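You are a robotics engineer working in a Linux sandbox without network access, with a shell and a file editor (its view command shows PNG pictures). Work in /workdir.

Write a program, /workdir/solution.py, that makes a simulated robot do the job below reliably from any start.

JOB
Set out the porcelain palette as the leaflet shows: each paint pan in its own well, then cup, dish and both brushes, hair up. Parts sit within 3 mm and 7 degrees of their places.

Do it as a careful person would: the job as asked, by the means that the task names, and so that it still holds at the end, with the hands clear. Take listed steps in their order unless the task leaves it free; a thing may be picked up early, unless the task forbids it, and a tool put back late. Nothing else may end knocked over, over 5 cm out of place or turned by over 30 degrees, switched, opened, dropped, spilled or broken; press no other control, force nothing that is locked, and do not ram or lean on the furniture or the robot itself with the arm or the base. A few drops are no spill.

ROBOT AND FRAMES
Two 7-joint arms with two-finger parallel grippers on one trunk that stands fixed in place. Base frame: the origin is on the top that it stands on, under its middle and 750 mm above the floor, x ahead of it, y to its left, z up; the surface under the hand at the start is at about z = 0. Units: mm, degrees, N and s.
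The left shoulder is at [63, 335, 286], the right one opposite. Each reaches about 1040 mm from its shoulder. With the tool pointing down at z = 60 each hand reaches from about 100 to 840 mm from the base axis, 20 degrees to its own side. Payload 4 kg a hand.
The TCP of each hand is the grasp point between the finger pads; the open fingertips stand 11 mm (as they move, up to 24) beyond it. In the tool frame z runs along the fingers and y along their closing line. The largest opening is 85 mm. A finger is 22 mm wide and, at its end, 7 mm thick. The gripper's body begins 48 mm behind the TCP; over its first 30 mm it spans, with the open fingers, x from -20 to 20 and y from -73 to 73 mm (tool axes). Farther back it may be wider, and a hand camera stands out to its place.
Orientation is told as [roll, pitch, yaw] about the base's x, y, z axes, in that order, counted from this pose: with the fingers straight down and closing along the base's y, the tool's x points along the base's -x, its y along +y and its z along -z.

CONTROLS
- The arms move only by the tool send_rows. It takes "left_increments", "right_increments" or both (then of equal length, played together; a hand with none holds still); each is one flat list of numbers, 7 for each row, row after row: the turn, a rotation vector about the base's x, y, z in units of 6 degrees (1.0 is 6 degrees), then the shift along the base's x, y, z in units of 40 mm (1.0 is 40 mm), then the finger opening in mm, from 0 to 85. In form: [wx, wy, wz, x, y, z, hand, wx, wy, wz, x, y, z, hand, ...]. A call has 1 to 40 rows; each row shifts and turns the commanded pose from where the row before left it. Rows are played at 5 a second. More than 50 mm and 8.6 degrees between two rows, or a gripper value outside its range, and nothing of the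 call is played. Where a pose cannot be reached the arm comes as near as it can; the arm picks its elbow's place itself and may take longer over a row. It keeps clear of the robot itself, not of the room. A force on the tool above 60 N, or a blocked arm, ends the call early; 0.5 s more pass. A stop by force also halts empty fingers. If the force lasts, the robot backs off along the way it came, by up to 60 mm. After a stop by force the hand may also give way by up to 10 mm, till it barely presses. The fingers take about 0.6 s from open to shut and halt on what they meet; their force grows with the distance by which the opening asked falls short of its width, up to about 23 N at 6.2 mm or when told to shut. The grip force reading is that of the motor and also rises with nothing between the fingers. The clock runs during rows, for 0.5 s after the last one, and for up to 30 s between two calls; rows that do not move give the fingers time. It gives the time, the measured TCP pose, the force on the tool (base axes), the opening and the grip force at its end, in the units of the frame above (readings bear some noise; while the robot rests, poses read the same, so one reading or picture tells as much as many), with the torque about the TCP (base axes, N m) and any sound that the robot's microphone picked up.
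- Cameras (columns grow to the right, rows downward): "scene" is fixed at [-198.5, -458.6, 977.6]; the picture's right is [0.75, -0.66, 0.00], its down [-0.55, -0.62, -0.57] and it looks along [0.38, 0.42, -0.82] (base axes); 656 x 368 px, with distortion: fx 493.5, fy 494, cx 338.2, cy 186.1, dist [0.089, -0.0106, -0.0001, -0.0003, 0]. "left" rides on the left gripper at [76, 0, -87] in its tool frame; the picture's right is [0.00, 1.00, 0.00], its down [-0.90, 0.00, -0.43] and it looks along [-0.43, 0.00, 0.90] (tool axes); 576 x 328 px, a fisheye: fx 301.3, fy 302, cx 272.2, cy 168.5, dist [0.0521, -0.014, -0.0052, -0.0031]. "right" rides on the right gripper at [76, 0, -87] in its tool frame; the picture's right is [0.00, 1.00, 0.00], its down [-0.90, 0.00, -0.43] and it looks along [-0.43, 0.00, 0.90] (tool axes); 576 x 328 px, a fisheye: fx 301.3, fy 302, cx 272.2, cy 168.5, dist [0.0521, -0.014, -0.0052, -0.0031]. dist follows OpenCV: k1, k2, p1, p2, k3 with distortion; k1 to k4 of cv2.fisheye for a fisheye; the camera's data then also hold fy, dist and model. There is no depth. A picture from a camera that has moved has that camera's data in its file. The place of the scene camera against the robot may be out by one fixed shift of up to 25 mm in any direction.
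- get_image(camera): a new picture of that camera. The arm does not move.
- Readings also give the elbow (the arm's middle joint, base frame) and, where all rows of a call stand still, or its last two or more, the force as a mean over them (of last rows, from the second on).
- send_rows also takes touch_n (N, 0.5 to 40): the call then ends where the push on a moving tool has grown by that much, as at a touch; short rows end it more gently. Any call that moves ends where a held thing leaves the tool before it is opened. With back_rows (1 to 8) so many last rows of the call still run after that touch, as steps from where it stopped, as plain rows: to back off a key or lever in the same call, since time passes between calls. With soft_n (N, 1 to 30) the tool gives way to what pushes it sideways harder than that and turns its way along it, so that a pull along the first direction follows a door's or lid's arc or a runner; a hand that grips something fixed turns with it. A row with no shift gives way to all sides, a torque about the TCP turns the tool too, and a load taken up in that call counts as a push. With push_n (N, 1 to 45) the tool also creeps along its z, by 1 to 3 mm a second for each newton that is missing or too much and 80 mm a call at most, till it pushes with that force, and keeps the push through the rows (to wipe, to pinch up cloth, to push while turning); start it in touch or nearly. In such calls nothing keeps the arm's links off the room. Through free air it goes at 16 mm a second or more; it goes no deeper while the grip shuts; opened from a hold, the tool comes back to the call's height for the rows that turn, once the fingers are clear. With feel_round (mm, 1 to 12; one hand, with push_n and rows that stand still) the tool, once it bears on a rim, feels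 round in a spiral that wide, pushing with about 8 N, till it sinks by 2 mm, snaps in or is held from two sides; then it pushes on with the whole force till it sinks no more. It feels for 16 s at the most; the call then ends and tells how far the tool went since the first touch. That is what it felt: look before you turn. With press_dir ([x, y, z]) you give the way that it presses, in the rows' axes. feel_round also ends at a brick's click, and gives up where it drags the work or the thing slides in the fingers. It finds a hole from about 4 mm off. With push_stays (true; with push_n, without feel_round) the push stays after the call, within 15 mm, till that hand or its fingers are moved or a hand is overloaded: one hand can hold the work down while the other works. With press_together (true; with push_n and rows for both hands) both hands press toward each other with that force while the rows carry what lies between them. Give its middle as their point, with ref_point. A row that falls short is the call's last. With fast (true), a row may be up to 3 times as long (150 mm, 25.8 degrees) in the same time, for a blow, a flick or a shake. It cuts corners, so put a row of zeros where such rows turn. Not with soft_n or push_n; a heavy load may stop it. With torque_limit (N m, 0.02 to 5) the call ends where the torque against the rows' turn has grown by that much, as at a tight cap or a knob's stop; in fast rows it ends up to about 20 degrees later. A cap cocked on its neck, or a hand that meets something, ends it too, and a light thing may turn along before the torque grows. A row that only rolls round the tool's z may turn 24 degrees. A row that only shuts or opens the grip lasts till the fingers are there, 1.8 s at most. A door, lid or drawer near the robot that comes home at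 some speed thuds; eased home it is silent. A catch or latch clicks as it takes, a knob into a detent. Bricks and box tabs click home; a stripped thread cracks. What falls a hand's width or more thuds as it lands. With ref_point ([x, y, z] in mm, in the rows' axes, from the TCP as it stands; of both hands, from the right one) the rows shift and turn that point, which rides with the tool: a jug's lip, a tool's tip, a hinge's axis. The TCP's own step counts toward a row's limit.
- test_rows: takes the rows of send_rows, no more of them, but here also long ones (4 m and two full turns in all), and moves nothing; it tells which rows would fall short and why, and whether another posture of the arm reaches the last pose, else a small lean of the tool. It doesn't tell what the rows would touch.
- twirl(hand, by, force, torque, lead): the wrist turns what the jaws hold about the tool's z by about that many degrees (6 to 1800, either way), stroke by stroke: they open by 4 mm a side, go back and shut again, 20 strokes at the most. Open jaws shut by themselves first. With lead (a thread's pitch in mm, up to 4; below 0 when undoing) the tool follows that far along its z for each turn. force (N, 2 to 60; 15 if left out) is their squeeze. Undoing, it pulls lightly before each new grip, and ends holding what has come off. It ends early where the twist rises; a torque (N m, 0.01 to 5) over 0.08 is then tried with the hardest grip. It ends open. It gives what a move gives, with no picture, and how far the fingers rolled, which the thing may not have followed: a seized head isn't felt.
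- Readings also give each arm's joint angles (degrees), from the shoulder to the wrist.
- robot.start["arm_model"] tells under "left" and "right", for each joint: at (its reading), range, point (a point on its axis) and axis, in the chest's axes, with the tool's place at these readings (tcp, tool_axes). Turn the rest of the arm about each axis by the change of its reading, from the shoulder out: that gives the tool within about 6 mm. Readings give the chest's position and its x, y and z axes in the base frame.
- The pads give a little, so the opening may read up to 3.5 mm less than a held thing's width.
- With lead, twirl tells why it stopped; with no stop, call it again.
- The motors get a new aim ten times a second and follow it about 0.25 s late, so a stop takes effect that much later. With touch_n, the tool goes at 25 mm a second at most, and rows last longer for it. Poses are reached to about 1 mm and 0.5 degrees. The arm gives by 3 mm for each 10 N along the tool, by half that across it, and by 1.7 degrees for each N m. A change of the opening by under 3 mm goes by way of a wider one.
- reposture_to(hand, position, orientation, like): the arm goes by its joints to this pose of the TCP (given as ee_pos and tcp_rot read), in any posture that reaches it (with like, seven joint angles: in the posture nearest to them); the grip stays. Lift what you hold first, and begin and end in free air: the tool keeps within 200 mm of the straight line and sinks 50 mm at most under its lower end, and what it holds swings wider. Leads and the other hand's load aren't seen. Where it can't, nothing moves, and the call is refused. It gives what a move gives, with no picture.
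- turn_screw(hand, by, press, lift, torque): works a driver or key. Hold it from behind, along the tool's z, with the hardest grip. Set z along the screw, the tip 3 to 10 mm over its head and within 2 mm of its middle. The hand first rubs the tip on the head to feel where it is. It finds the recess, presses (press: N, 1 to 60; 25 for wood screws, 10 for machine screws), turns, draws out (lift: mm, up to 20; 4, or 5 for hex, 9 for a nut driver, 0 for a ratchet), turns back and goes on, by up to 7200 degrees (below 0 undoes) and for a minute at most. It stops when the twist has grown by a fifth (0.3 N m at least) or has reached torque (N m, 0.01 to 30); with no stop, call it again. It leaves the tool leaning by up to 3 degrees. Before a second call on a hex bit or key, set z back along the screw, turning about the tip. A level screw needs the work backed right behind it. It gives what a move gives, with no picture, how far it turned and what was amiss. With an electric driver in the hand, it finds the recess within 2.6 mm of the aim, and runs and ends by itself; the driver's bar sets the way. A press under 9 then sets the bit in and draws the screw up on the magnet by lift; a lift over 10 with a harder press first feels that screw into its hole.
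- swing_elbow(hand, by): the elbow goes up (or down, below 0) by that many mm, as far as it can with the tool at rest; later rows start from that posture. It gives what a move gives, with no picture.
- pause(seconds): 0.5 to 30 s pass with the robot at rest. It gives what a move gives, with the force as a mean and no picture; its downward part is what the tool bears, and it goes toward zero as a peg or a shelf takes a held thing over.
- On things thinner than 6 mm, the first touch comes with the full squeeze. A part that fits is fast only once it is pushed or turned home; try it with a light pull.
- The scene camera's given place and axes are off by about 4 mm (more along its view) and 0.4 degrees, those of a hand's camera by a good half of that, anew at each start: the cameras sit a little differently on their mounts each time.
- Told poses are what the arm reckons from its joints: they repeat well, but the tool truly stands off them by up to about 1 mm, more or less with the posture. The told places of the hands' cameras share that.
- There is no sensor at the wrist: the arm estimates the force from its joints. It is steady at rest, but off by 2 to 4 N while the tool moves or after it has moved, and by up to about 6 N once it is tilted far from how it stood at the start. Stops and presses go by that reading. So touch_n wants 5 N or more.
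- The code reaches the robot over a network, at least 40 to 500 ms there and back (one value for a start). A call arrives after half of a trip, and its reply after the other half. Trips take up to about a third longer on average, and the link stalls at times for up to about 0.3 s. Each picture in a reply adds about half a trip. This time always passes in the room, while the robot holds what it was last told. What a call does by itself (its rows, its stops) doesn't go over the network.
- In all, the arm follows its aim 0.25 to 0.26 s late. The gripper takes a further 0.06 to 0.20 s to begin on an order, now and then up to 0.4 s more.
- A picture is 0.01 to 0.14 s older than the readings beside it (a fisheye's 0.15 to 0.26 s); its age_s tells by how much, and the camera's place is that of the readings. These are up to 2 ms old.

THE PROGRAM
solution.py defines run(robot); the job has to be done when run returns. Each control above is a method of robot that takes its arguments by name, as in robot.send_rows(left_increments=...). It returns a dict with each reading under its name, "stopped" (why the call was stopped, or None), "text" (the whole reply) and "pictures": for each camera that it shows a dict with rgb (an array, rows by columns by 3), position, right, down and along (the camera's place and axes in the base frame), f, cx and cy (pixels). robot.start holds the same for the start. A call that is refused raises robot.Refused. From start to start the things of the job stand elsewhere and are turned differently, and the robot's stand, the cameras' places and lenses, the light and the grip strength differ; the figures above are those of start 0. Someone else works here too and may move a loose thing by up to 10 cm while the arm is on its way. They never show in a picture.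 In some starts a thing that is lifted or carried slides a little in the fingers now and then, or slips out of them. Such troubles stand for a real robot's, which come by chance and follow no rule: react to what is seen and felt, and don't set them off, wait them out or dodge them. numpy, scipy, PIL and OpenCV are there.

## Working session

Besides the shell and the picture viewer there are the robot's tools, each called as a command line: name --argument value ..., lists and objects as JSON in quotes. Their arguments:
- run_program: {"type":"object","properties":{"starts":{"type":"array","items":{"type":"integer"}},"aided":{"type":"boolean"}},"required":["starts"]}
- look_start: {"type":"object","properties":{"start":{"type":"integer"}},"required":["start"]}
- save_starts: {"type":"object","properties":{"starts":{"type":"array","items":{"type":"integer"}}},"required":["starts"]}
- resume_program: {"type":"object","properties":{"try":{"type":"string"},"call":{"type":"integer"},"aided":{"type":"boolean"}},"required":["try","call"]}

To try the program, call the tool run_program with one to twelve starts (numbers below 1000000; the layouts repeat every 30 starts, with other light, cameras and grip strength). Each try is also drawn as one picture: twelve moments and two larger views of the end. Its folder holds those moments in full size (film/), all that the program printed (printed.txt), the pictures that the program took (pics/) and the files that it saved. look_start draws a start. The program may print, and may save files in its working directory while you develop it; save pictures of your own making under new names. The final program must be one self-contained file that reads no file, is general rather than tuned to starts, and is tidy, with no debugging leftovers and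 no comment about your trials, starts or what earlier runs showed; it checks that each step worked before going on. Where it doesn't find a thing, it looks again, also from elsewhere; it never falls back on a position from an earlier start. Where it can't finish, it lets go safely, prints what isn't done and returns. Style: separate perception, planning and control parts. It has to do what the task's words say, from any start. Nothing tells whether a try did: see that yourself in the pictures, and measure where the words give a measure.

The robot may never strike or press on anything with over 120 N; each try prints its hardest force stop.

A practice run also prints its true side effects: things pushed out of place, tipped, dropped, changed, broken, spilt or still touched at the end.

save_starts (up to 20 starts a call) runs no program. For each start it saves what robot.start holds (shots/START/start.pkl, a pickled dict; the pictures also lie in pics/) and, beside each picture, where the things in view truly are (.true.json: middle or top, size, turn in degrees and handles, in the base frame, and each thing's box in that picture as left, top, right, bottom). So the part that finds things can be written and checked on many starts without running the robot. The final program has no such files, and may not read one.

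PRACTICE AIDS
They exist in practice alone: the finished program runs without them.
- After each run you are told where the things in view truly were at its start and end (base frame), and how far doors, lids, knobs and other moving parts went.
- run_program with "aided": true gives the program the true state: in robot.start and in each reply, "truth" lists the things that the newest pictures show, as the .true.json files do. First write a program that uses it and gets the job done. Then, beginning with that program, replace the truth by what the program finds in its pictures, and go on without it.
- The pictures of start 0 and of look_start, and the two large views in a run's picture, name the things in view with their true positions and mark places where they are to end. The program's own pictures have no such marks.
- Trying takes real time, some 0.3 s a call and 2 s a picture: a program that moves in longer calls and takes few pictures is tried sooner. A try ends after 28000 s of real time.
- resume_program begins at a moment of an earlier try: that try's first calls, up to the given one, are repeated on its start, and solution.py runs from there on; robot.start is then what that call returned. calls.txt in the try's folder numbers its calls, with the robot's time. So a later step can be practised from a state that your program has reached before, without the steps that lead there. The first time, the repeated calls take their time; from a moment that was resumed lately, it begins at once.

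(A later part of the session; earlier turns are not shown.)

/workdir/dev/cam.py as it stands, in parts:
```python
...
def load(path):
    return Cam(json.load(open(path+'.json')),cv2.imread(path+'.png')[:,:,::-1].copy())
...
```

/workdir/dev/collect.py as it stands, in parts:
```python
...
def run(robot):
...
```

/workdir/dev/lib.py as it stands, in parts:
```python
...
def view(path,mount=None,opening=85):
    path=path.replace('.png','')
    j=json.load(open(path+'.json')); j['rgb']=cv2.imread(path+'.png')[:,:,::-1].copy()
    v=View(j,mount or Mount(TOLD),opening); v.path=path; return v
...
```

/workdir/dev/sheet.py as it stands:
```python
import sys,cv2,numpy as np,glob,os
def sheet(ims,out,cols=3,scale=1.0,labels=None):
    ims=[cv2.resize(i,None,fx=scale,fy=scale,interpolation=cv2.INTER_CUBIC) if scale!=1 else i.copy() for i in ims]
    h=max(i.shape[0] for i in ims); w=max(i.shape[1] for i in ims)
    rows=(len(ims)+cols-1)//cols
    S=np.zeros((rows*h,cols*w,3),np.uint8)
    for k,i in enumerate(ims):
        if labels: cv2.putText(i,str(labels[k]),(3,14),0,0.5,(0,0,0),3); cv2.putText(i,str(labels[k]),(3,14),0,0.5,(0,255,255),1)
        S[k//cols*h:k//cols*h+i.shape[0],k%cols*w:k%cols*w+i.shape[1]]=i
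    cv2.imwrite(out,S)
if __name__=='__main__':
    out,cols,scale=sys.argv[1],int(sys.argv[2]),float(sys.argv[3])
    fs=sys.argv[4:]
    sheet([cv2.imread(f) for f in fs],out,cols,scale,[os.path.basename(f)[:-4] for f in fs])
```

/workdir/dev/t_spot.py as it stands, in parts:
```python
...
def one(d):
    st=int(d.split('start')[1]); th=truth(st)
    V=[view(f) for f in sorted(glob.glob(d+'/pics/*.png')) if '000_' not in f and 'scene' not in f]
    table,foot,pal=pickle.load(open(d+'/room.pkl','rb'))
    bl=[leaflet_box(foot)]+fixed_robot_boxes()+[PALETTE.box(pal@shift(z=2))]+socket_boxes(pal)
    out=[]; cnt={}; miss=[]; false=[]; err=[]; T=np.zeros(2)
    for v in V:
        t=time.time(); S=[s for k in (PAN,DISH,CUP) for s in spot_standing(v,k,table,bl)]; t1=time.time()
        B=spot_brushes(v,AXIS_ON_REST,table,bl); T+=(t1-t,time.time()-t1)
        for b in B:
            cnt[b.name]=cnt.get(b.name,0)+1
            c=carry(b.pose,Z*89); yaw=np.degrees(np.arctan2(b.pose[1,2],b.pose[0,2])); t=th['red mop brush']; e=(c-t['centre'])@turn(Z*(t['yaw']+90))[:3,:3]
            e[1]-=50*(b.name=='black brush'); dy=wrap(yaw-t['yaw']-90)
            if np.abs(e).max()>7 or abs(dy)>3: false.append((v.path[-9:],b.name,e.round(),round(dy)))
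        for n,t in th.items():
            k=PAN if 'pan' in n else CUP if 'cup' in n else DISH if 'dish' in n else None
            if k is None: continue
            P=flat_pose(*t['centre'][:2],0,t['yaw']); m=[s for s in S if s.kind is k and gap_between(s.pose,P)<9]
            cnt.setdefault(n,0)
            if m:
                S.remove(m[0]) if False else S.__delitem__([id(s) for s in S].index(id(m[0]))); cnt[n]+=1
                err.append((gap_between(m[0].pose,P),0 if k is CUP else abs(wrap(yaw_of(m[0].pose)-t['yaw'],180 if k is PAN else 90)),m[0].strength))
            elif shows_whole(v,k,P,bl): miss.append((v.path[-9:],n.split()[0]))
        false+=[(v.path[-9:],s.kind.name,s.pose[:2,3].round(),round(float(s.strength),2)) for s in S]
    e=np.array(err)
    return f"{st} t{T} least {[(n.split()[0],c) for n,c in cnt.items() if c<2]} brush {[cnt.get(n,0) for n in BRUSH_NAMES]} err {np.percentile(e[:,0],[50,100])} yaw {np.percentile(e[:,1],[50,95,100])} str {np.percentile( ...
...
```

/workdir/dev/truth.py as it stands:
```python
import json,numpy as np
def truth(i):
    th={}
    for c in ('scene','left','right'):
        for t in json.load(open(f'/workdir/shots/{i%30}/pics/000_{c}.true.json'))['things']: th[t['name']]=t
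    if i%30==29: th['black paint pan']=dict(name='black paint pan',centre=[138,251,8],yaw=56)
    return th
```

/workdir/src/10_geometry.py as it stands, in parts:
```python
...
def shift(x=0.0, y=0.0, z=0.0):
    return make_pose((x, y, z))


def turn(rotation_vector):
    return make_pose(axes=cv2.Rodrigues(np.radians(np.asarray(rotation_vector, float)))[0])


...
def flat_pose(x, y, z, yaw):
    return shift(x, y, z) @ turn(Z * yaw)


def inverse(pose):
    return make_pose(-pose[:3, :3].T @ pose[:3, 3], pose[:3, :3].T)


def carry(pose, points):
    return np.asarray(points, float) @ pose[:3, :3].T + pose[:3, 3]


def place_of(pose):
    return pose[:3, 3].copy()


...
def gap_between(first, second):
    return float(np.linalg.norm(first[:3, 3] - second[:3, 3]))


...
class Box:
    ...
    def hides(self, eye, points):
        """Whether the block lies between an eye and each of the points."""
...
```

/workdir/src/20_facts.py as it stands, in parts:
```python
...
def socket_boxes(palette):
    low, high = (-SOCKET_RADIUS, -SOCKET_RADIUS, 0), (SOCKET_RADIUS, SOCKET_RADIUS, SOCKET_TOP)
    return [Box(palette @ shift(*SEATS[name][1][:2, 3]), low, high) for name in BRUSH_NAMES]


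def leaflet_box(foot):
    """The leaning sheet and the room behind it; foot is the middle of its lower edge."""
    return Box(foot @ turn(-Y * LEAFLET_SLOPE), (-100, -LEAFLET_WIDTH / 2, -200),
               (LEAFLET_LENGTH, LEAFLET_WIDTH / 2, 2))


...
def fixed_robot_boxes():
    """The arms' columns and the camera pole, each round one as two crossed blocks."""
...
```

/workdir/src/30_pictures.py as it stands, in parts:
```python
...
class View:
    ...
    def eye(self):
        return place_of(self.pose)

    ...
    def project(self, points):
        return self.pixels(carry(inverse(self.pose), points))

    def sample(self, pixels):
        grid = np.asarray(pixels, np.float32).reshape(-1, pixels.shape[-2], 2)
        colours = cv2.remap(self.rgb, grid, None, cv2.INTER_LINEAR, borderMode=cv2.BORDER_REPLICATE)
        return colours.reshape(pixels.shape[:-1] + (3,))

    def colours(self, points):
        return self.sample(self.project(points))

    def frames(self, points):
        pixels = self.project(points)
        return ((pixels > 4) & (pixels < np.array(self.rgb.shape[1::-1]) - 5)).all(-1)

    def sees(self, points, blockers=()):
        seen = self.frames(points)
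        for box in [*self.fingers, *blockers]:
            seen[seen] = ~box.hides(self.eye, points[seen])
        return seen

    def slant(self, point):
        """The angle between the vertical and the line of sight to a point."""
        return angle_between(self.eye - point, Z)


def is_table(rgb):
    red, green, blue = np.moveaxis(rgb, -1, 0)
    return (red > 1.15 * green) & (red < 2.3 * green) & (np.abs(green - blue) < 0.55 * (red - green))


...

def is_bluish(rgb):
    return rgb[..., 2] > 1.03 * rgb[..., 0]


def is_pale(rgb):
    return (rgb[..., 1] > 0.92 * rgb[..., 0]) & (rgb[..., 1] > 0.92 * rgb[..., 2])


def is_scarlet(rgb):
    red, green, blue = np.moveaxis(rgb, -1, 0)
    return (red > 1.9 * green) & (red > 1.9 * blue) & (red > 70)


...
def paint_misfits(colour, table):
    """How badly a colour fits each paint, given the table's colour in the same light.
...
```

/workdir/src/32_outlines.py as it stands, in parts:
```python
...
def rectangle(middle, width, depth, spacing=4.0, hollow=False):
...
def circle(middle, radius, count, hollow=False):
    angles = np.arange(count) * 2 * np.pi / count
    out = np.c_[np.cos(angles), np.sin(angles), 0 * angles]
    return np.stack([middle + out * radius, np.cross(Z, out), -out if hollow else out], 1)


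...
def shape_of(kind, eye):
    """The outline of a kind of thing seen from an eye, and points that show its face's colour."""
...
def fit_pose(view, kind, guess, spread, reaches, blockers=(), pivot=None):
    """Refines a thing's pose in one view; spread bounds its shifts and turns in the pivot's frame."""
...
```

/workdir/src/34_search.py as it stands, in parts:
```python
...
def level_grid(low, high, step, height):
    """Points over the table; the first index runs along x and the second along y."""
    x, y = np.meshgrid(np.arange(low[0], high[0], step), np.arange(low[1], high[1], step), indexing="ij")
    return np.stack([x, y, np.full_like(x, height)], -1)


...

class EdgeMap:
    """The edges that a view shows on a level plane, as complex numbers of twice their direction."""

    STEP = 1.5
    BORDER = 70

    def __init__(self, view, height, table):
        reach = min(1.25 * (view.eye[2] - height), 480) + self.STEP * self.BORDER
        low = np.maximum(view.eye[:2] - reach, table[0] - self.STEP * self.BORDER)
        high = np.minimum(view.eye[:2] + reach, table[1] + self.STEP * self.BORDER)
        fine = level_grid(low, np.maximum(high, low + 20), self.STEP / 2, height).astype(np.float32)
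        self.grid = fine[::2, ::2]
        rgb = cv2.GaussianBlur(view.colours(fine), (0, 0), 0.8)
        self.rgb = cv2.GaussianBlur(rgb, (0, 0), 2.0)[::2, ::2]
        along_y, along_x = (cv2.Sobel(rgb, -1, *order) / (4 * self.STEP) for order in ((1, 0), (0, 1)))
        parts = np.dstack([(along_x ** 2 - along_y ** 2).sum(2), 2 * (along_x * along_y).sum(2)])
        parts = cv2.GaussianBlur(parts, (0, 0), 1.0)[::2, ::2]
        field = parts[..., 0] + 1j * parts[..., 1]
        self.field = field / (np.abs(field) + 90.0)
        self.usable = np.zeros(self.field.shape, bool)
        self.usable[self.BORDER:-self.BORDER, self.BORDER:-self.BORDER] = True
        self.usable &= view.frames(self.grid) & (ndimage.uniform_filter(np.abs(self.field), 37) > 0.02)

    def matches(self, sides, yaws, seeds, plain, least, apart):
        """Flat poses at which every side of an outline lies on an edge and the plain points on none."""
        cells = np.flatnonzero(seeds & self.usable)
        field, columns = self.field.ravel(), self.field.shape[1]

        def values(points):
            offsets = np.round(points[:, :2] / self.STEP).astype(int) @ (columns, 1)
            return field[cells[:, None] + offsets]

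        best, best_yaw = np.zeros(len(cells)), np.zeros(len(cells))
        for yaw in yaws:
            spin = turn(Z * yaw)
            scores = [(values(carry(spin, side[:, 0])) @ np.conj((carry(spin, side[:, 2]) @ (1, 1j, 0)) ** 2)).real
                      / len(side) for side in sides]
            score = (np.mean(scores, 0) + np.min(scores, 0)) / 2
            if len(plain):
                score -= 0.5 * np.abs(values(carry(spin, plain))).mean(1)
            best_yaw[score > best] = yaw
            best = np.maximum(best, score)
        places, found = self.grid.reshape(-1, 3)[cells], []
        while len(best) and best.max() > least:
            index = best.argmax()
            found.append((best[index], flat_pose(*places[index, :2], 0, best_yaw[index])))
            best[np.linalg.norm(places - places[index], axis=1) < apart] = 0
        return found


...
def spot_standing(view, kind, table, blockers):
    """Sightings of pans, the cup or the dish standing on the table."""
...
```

```bash
cd /workdir/dev && cat > t_crop.py <<'E'
from lib import *
cases=[(0,'010_left','red'),(0,'034_right','teal'),(1,'010_left','brown'),(1,'010_left','blue'),(1,'029_right','brown'),(21,'024_right','brown'),(21,'024_right','red'),(21,'031_right','brown'),(21,'034_right','red'),(29,'010_left','water'),(29,'012_left','water'),(29,'012_left','black'),(25,'010_left','water'),(13,'026_right','water'),(24,'025_right','brown'),(8,'026_right','brown')]
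ims=[]
for st,f,n in cases:
    v=view(f'/workdir/runs/006_start{st}/pics/{f}'); t=[t for k,t in truth(st).items() if k.startswith(n) and 'brush' not in k][0]
    z=49 if n=='water' else 15
    c=np.array(t['centre'][:2]); e=EdgeMap(v,z,(c-20,c+20)); i=np.unravel_index(np.linalg.norm(e.grid[...,:2]-c,axis=2).argmin(),e.field.shape)
    g=level_grid(c-45,c+45,.45,z); a=v.colours(g)[:,:,::-1].astype(np.uint8)
    F=e.field[i[0]-30:i[0]+30,i[1]-30:i[1]+30]; h=np.dstack([(np.angle(F)/np.pi*90+90),np.full(F.shape,255),np.abs(F)*255]).astype(np.uint8)
    ims.append(np.hstack([a,cv2.resize(cv2.cvtColor(h,cv2.COLOR_HSV2BGR),a.shape[:2],interpolation=0)]))
sheet(ims,'/workdir/view/a.png',4,1,[f'{a} {b} {c}' for a,b,c in cases])
E
python3 t_crop.py; cat > t_prof.py <<'E'
from lib import *
import cProfile,pstats
d='/workdir/runs/006_start0'; v=view(d+'/pics/015_left'); table,foot,pal=pickle.load(open(d+'/room.pkl','rb'))
bl=[leaflet_box(foot)]+fixed_robot_boxes()+[PALETTE.box(pal@shift(z=2))]+socket_boxes(pal)
cProfile.run('[spot_standing(v,k,table,bl) for k in (PAN,DISH,CUP)]','/tmp/p'); pstats.Stats('/tmp/p').sort_stats('tottime').print_stats(8)
E
python3 t_prof.py | tail -14
```

```text
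   Ordered by: internal time
   List reduced from 249 to 8 due to restriction <8>

   ncalls  tottime  percall  cumtime  percall filename:lineno(function)
     1126    0.464    0.000    0.599    0.001 <string>:256(pixels)
      153    0.290    0.002    0.294    0.002 <string>:616(values)
     5119    0.288    0.000    0.288    0.000 {method 'reduce' of 'numpy.ufunc' objects}
        3    0.244    0.081    0.658    0.219 <string>:611(matches)
     1548    0.171    0.000    0.209    0.000 <string>:53(carry)
        9    0.137    0.015    0.137    0.015 {GaussianBlur}
```

View /workdir/view/a.png

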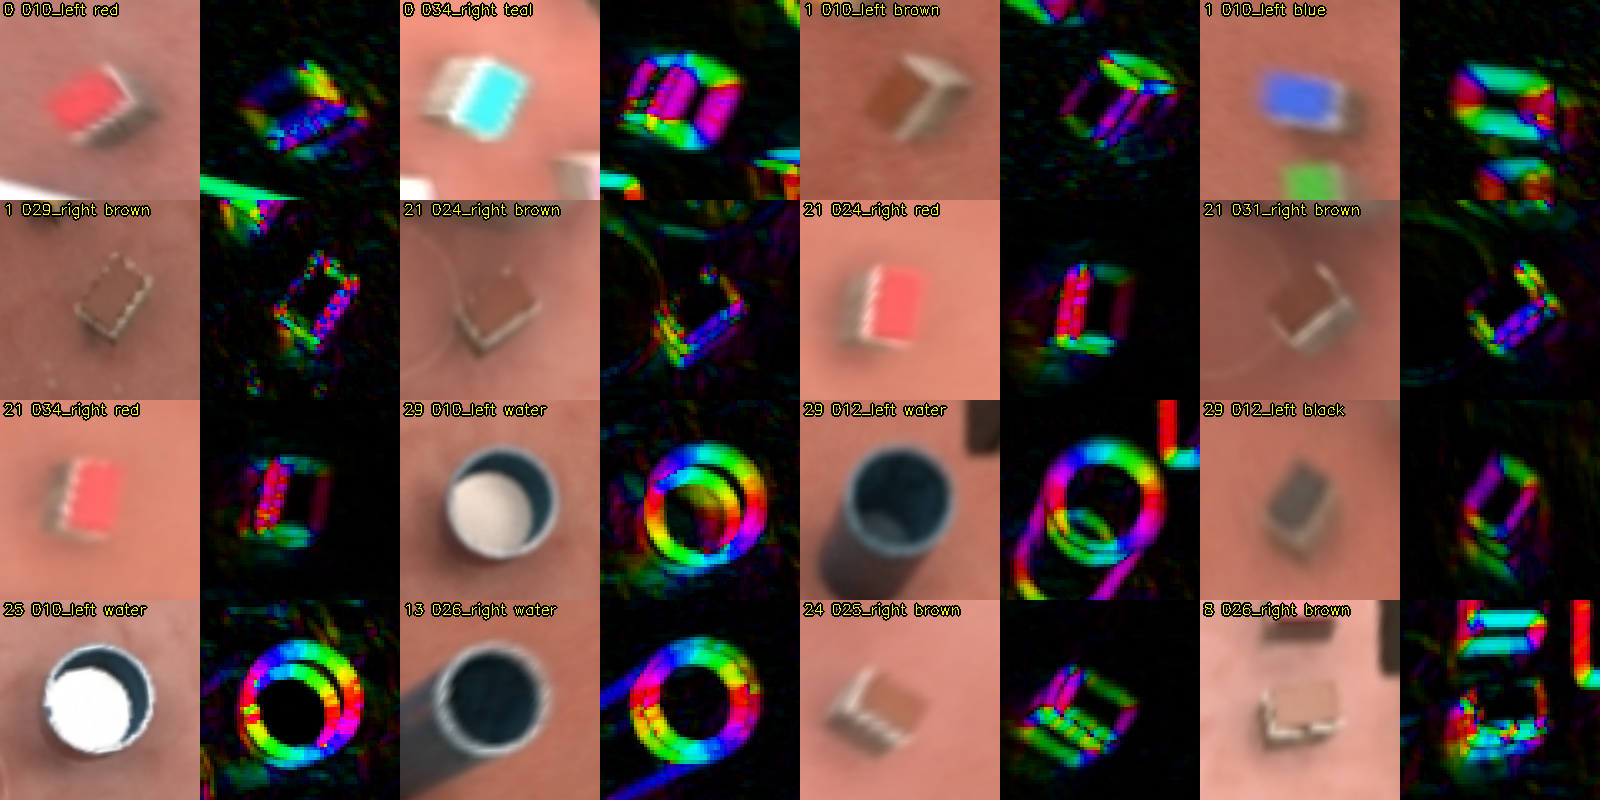

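```bash
cd /workdir && python3 - <<'E'
import re
s=open('src/34_search.py').read()
a=s.index('class EdgeMap:')
s=s[:a]+'''class EdgeMap:
    """A view seen from above, with its edges as complex numbers of twice their direction."""

    HEIGHT, STEP, BORDER = 15.0, 1.5, 60

    def __init__(self, view, table):
        self.eye = view.eye
        border = self.STEP * self.BORDER
        reach = min(1.3 * self.eye[2], 480) + border
        low = np.maximum(self.eye[:2] - reach, table[0] - border)
        high = np.maximum(np.minimum(self.eye[:2] + reach, table[1] + border), low + 20)
        coarse = level_grid(low, high, 4 * self.STEP, self.HEIGHT)
        self.grid = cv2.resize(coarse, None, fx=4, fy=4)
        rgb = view.sample(cv2.resize(view.project(coarse).astype(np.float32), None, fx=8, fy=8))
        rgb = cv2.GaussianBlur(rgb, (0, 0), 1.0)
        along_y, along_x = (cv2.Sobel(rgb, -1, *order, scale=0.25 / self.STEP) for order in ((1, 0), (0, 1)))
        parts = [cv2.transform(part, np.ones((1, 3))) for part in (along_x ** 2 - along_y ** 2, 2 * along_x * along_y)]
        real, imaginary, self.rgb = (cv2.resize(image, self.grid.shape[1::-1], interpolation=cv2.INTER_AREA)
                                     for image in (*parts, rgb))
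        self.strength = np.hypot(real, imaginary)
        self.field = (real + 1j * imaginary) / (self.strength + KK)
        on_table = ((self.grid[..., :2] > low + border) & (self.grid[..., :2] < high - border - 12)).all(-1)
        self.usable = on_table & (cv2.resize(view.frames(coarse).astype(np.float32), None, fx=4, fy=4) > 0.99)

    def nearby(self, values, width):
        """The mean of a map over a square of that many mm round each point."""
        return ndimage.uniform_filter(np.asarray(values, np.float32), int(width / self.STEP) | 1)

    def matches(self, sides, height, yaws, seeds, least, apart, plain=()):
        """Flat poses at which all sides of an outline lie on edges, and the plain points on none."""
        scale = (self.eye[2] - self.HEIGHT) / max(self.eye[2] - height, 0.6 * self.eye[2])
        cells = np.flatnonzero(seeds & self.usable)

        def at(values, points):
            offsets = np.round(points[:, :2] * scale / self.STEP).astype(int) @ (values.shape[1], 1)
            return values.ravel().take(offsets[:, None] + cells, mode="clip")

        rough = self.strength / (self.strength + K2)
        best, best_yaw = np.zeros(len(cells)), np.zeros(len(cells))
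        for yaw in yaws:
            spin = turn(Z * yaw)
            scores = []
            for side in sides:
                expected = ((carry(spin, side[:, 2]) @ (1, -1j, 0)) ** 2).astype(np.complex64)
                scores.append((at(self.field, carry(spin, side[:, 0])) * expected[:, None]).real.mean(0))
            score = WM * np.mean(scores, 0) + (1-WM) * np.min(scores, 0)
            if len(plain):
                score -= 0.5 * at(rough, carry(spin, plain)).mean(0)
            best_yaw[score > best] = yaw
            best = np.maximum(best, score)
        places = self.eye + (self.grid.reshape(-1, 3)[cells] - self.eye) / scale
        found = []
        while len(best) and best.max() > least:
            index = best.argmax()
            found.append((float(best[index]), flat_pose(*places[index, :2], 0, best_yaw[index])))
            best[np.linalg.norm(places - places[index], axis=1) < apart] = 0
        return found

KK,K2,WM,LEAST=15,200,0.6,0.4

def sides_of(outline):
    """The straight sides of a rectangle's outline."""
    return [outline[outline[:, 2] @ out > 0.5] for out in (X, -X, Y, -Y)]


def lying(flat, axis_height):
    """The pose of a brush whose handle has its middle at a flat pose, with the hair along its x."""
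    return flat @ shift(-HANDLE_LENGTH / 2, 0, axis_height) @ turn(Y * 90)


@dataclass
class Sighting:
    kind: Kind
    pose: np.ndarray
    strength: float
    distance: float
    name: str = None
    misfits: np.ndarray = None


FLAT_SPREAD = (4, 4, 0.01, 0.01, 0.01, 8)


def table_around(view, kind, pose, blockers):
    """The share of a ring round a thing that shows bare table, and the table's colour there."""
    ring = carry(pose, rectangle(Z * kind.size[2] / 2, kind.size[0] + 26, kind.size[1] + 26, 3.0)[:, 0])
    colours = view.colours(ring)[view.sees(ring, [*blockers, kind.box(pose, 2)])]
    bare = colours[is_table(colours)]
    return len(bare) / max(len(colours), 12), np.median(bare, 0) if len(bare) else None


def shows_whole(view, kind, pose, blockers):
    outline, _ = shape_of(kind, carry(inverse(pose), view.eye))
    return view.slant(place_of(pose)) < 52 and view.sees(carry(pose, outline[:, 0]), blockers).mean() > 0.93


def standing_candidates(edges, kind):
    bare = edges.nearby(is_table(edges.rgb), 90) > 0.3
    if kind is PAN:
        seeds = bare & (edges.nearby(edges.strength, 5) < 150) & (edges.nearby(np.abs(edges.field), 36) > 0.2)
        sides = sides_of(rectangle(0 * Z, 20.0, 31.0, 5.0))
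        return edges.matches(sides, 15.0, range(0, 180, 10), seeds, LEAST, 17, PAINT_CORE[::3])
    if kind is DISH:
        seeds = bare & (edges.nearby(is_pale(edges.rgb), 40) > 0.6)
        return edges.matches(sides_of(rectangle(0 * Z, 48.0, 48.0, 7.0)), 20.0, range(0, 90, 6), seeds, 0.6, 40)
    seeds = bare & (edges.nearby(is_bluish(edges.rgb), 55) > 0.1)
    return edges.matches(np.split(circle(0 * Z, 24.0, 36), 6), 50.0, [0], seeds, 0.6, 40)


def spot_standing(view, edges, kind, blockers):
    """Sightings of pans, the cup or the dish standing on the table."""
    sightings = []
    for strength, guess in standing_candidates(edges, kind):
        if not shows_whole(view, kind, guess, blockers):
            continue
        bare, table_colour = table_around(view, kind, guess, blockers)
        if bare < 0.5:
            continue
        distance = gap_between(view.pose, guess)
        reach = 900 / distance + 1
        fit = fit_pose(view, kind, guess, FLAT_SPREAD, (reach, reach / 2 + 1, 2), blockers)
        pose = fit.pose if fit.support > 0.3 and gap_between(fit.pose, guess) < 5 else guess
        sighting = Sighting(kind, pose, strength, distance, None if kind is PAN else kind.name)
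        if kind is PAN:
            sighting.misfits = paint_misfits(np.median(view.colours(carry(pose, PAINT_CORE)), 0), table_colour)
        sightings.append(sighting)
    return sightings


def spot_brushes(view, edges, blockers):
    """Sightings of brushes that lie on their rest or on the table."""
    flanks = sides_of(rectangle(0 * Z, HANDLE_LENGTH, BRUSH.size[0], 8.0))[2:]
    sides = [half for flank in flanks for half in np.array_split(flank, 2)]
    sightings = []
    for name, is_handle in zip(BRUSH_NAMES, (is_scarlet, is_black)):
        handle = is_handle(edges.rgb)
        seeds = handle & (edges.nearby(handle, 24) < 0.6)
        for strength, flat in edges.matches(sides, edges.HEIGHT, np.arange(0, 180, 2.5), seeds, 0.6, 20)[:10]:
            beside = carry(flat, [(x, y, edges.HEIGHT) for x in range(-40, 41, 5) for y in (-12, 12)])
            on_rest, on_table = (test(view.colours(beside)).mean() for test in (is_wood, is_table))
            if on_rest + on_table < 0.7:
                continue
            height = AXIS_ON_REST if on_rest > 0.4 else BRUSH.size[0] / 2
            flat[:2, 3] += (flat[:2, 3] - view.eye[:2]) * (edges.HEIGHT - height) / (view.eye[2] - edges.HEIGHT)
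            guess = along_handle(view, flat, height, is_handle, blockers)
            if guess is None or not shows_whole(view, BRUSH, guess, blockers):
                continue
            fit = fit_pose(view, BRUSH, guess, (0.01, 3, 3, 2, 0.01, 0.01), (4, 3, 2), blockers)
            if fit.support > 0.5:
                sightings.append(Sighting(BRUSH, fit.pose, strength, gap_between(view.pose, fit.pose), name))
                break
    return sightings


def along_handle(view, flat, axis_height, is_handle, blockers):
    """Slides along a line to where a whole handle lies, and tells by the ferrule where the hair is."""
    line = carry(flat, level_grid((-160, -3), (161, 3.1), 1.0, axis_height))
    colours = view.colours(line)
    handle = is_handle(colours).mean(1) > 0.25
    length = int(HANDLE_LENGTH)
    window = np.r_[np.full(8, -1.0), np.ones(length), np.full(8, -1.0)]
    scores = np.correlate(handle.astype(float), window)[25:-25]
    start = int(np.flatnonzero(scores >= scores.max() - 0.5).mean()) + 33
    if scores.max() < 0.8 * length or not view.sees(line[start - 22:start + length + 22], blockers).all():
        return None
    before, after = (colours[end:end + 18] for end in (start - 21, start + length + 3))
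    lead = is_table(before).mean() - is_table(after).mean()
    if abs(lead) < 0.3:
        return None
    return lying(flat @ shift(start + length / 2 - 160.5) @ turn(Z * (0 if lead > 0 else 180)), axis_height)


def spot_things(view, table, blockers):
    edges = EdgeMap(view, table)
    standing = [sighting for kind in (CUP, DISH, PAN) for sighting in spot_standing(view, edges, kind, blockers)]
    return standing + spot_brushes(view, edges, blockers)


'''
open('src/34_search.py','w').write(s)
s=open('src/30_pictures.py').read()
s=s.replace('''def is_bluish(rgb):''','''def is_wood(rgb):
    red, green, blue = np.moveaxis(rgb, -1, 0)
    return (red >= green) & (green - blue > 0.55 * (red - green)) & (blue < 0.85 * green)


def is_bluish(rgb):''').replace('(red > 1.9 * green) & (red > 1.9 * blue)','(red > 1.85 * green) & (red > 1.85 * blue)')
open('src/30_pictures.py','w').write(s)
s=open('dev/t_spot.py').read()
s=s.replace("S=[s for k in (PAN,DISH,CUP) for s in spot_standing(v,k,table,bl)]","E=EdgeMap(v,table); S=[s for k in (PAN,DISH,CUP) for s in spot_standing(v,E,k,bl)]").replace("spot_brushes(v,AXIS_ON_REST,table,bl)","spot_brushes(v,E,bl)").replace("np.abs(e).max()>7","np.abs(e).max()>9").replace("gap_between(s.pose,P)<9","gap_between(s.pose,P)<11").replace("v.path[-9:]","v.path[-9:].strip('/')[:5]")
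open('dev/t_spot.py','w').write(s)
E
cd dev; python3 t_spot.py
```

```text
0 t[4.43 1.16] least [] brush [2, 2] err [3.91 8.33] yaw [0.9  6.84 8.27] str [0.5  0.56 0.75]
  miss [(010_l, red), (012_l, black), (015_l, green), (020_l, ochre), (034_r, teal)]
  false [(012_l, pan, ([340., 258.]), 0.41), (012_l, pan, ([428., 386.]), 0.4), (015_l, pan, ([332., 264.]), 0.43), (015_l, cup, ([339., 249.]), 0.6), (026_r, pan, ([450., 127.]), 0.41), (029_r, pan, ([334., 259.]), 0.5)]
1 t[4.01 1.5 ] least [(purple, 1), (water, 1)] brush [3, 5] err [ 2.87 10.58] yaw [0.99 6.58 9.04] str [0.5  0.53 0.72]
  miss [(010_l, ochre), (010_l, brown), (017_l, purple), (029_r, brown), (034_r, red)]
  false [(010_l, pan, ([376., 397.]), 0.49), (015_l, pan, ([383., 375.]), 0.49), (017_l, pan, ([376., 375.]), 0.44)]
10 t[4.69 1.44] least [(water, 1)] brush [3, 4] err [3.63 8.03] yaw [0.74 4.89 9.21] str [0.41 0.56 0.79]
  miss [(015_l, brown), (015_l, water), (017_l, water), (020_l, green), (034_r, pink)]
  false [(031_r, pan, ([187., 255.]), 0.44)]
11 t[4.24 1.38] least [(water, 1)] brush [4, 4] err [2.69 6.05] yaw [ 0.7   6.12 11.89] str [0.52 0.57 0.75]
  miss [(012_l, ochre), (015_l, water), (017_l, water), (020_l, yellow), (020_l, blue)]
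  false [(010_l, pan, ([412., 496.]), 0.42), (012_l, pan, ([423., 490.]), 0.45), (015_l, pan, ([165., 207.]), 0.41), (033_r, pan, ([ 355., -302.]), 0.41)]
13 t[4.46 1.16] least [(red, 1), (black, 1)] brush [1, 1] err [3.59 7.75] yaw [0.75 7.02 8.52] str [0.49 0.55 0.81]
  miss [(012_l, mixing)]
  false [(020_l, pan, ([170., 167.]), 0.45), (030_r, pan, ([172., 165.]), 0.43)]
14 t[4.69 1.52] least [] brush [3, 5] err [3.91 9.42] yaw [ 1.08  7.92 15.04] str [0.42 0.48 0.78]
  miss [(020_l, green), (025_r, ochre)]
  false [(015_l, pan, ([509., 302.]), 0.48), (025_r, pan, ([207.,  54.]), 0.41), (027_r, pan, ([ 322., -327.]), 0.48), (032_r, black brush, ([13.,  5.,  0.]), 1)]
21 t[4.35 1.27] least [] brush [2, 3] err [4.04 7.46] yaw [0.79 7.97 9.26] str [0.5  0.56 0.75]
  miss [(017_l, brown), (017_l, grey), (024_r, brown), (026_r, brown)]
  false []
24 t[5.1  1.46] least [] brush [2, 2] err [3.57 8.37] yaw [0.78 4.54 6.19] str [0.47 0.63 0.81]
  miss [(010_l, ochre), (015_l, brown), (018_l, brown), (035_r, mixing)]
  false [(010_l, pan, ([177., -54.]), 0.65), (030_r, pan, ([207., 135.]), 0.45), (030_r, cup, ([232., 132.]), 0.64), (032_r, pan, ([213., 139.]), 0.43)]
25 t[3.63 1.31] least [] brush [2, 4] err [3.86 8.24] yaw [ 1.13  5.58 10.16] str [0.46 0.58 0.74]
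  miss [(010_l, pink), (015_l, green), (020_l, brown), (034_r, orange)]
  false [(015_l, pan, ([ 407., -311.]), 0.4), (029_r, pan, ([236., 317.]), 0.45), (031_r, pan, ([130., 127.]), 0.45), (034_r, pan, ([ 268., -269.]), 0.43)]
29 t[4.23 1.33] least [] brush [3, 4] err [2.82 6.58] yaw [ 0.94  9.35 13.11] str [0.43 0.55 0.75]
  miss [(010_l, blue), (012_l, teal), (020_l, ochre)]
  false [(010_l, pan, ([334., 471.]), 0.42), (015_l, pan, ([435., 263.]), 0.43), (023_r, pan, ([ 396., -353.]), 0.4)]
5 t[4.01 1.02] least [(red, 1)] brush [1, 2] err [3.12 8.44] yaw [ 0.77  8.51 10.54] str [0.47 0.56 0.81]
  miss []
  false [(010_l, cup, ([239.,  71.]), 0.61), (023_r, black brush, ([24., -2.,  0.]), -2), (026_r, pan, ([238.,  39.]), 0.66), (030_r, pan, ([238.,  33.]), 0.51)]
8 t[4.08 1.25] least [] brush [3, 6] err [4.93 8.63] yaw [0.71 4.26 6.02] str [0.53 0.61 0.77]
  miss [(023_r, teal), (026_r, red), (026_r, brown), (028_r, brown), (033_r, red)]
  false [(012_l, pan, ([261., 415.]), 0.48), (028_r, pan, ([135., 231.]), 0.41)]
```

```bash
cd /workdir && python3 - <<'E'
s=open('src/34_search.py').read()
s=s.replace("KK,K2,WM,LEAST=15,200,0.6,0.4\n","").replace("+ KK)","+ 15.0)").replace("+ K2)","+ 400.0)").replace("WM * np.mean(scores, 0) + (1-WM) * np.min(scores, 0)","0.6 * np.mean(scores, 0) + 0.4 * np.min(scores, 0)").replace("LEAST","0.45").replace("5) < 150)","5) < 500)")
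s=s.replace("seeds, 0.6, 40)\n\n\ndef spot_standing","seeds, 0.65, 40)\n\n\ndef spot_standing")
a=s.index('def spot_things')
s=s[:a]+'''def spot_things(view, table, blockers):
    """All that a view shows; of two sightings that overlap, the larger or clearer one counts."""
    edges = EdgeMap(view, table)
    sightings = spot_brushes(view, edges, blockers)
    for kinds in ((CUP, DISH), (PAN,)):
        found = [sighting for kind in kinds for sighting in spot_standing(view, edges, kind, blockers)]
        for new in sorted(found, key=lambda sighting: -sighting.strength):
            top = carry(new.pose, Z * (new.kind.size[2] - 1))
            if not any(old.kind.box(old.pose, 6).hides(view.eye, top) for old in sightings):
                sightings.append(new)
    return sightings


'''
open('src/34_search.py','w').write(s)
s=open('dev/t_spot.py').read()
s=s.replace("E=EdgeMap(v,table); S=[s for k in (PAN,DISH,CUP) for s in spot_standing(v,E,k,bl)]","A=spot_things(v,table,bl); S=[s for s in A if s.kind is not BRUSH]").replace("spot_brushes(v,E,bl)","[s for s in A if s.kind is BRUSH]")
open('dev/t_spot.py','w').write(s)
E
cd dev; python3 t_spot.py | grep -v '\[\]$' | cut -c1-200
```

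```text
0 t[6.26 0.  ] least [] brush [2, 2] err [3.93 8.33] yaw [0.9  6.84 8.27] str [0.51 0.57 0.76]
  miss [(010_l, red), (012_l, black), (015_l, green), (020_l, ochre), (034_r, teal)]
1 t[6.14 0.  ] least [(purple, 1), (water, 1)] brush [3, 5] err [ 2.87 10.58] yaw [0.99 4.8  8.09] str [0.52 0.54 0.74]
  miss [(010_l, ochre), (010_l, brown), (017_l, purple), (029_r, brown), (034_r, red)]
10 t[5.81 0.  ] least [(water, 1)] brush [3, 4] err [3.73 8.03] yaw [0.69 4.79 9.21] str [0.5  0.6  0.79]
  miss [(015_l, brown), (015_l, water), (017_l, water), (020_l, green), (026_r, brown), (029_r, brown), (034_r, pink)]
  false [(031_r, pan, ([187., 255.]), 0.47)]
11 t[5.64 0.  ] least [(water, 1)] brush [4, 4] err [2.85 6.05] yaw [ 0.61  5.29 11.89] str [0.52 0.58 0.75]
  miss [(012_l, ochre), (015_l, water), (017_l, water), (020_l, yellow), (020_l, blue)]
13 t[5.68 0.  ] least [(red, 1), (black, 1)] brush [1, 1] err [3.59 7.75] yaw [0.75 7.02 9.59] str [0.5  0.56 0.81]
  miss [(012_l, mixing)]
14 t[5.72 0.  ] least [] brush [3, 5] err [3.8  8.51] yaw [ 0.96  7.68 11.43] str [0.47 0.55 0.79]
  miss [(020_l, green), (025_r, ochre), (027_r, brown), (035_r, red)]
  false [(032_r, black brush, ([13.,  5.,  0.]), 1)]
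21 t[5.5 0. ] least [] brush [2, 3] err [4.04 7.46] yaw [0.85 7.97 9.26] str [0.51 0.57 0.76]
  miss [(017_l, brown), (017_l, grey), (024_r, brown), (026_r, brown)]
24 t[5.66 0.  ] least [] brush [2, 2] err [3.63 8.37] yaw [0.78 5.43 6.19] str [0.48 0.65 0.81]
  miss [(010_l, ochre), (015_l, brown), (018_l, brown), (035_r, mixing)]
  false [(010_l, pan, ([177., -54.]), 0.66)]
25 t[6. 0.] least [] brush [2, 4] err [3.86 9.38] yaw [ 1.22  5.4  10.16] str [0.47 0.59 0.74]
  miss [(010_l, pink), (015_l, green), (020_l, brown), (034_r, orange)]
  false [(029_r, pan, ([236., 317.]), 0.49)]
29 t[5.68 0.  ] least [] brush [3, 4] err [2.84 6.58] yaw [ 1.02  8.62 10.12] str [0.46 0.56 0.76]
  miss [(010_l, blue), (012_l, teal), (020_l, ochre)]
5 t[5.19 0.  ] least [(red, 1)] brush [1, 2] err [3.12 8.44] yaw [ 0.77  8.51 10.54] str [0.48 0.57 0.82]
  false [(023_r, black brush, ([24., -2.,  0.]), -2), (026_r, pan, ([238.,  39.]), 0.67)]
8 t[4.67 0.  ] least [] brush [3, 6] err [4.93 8.63] yaw [0.89 4.6  6.67] str [0.53 0.62 0.77]
  miss [(023_r, teal), (026_r, red), (026_r, brown), (028_r, brown), (033_r, red)]
```

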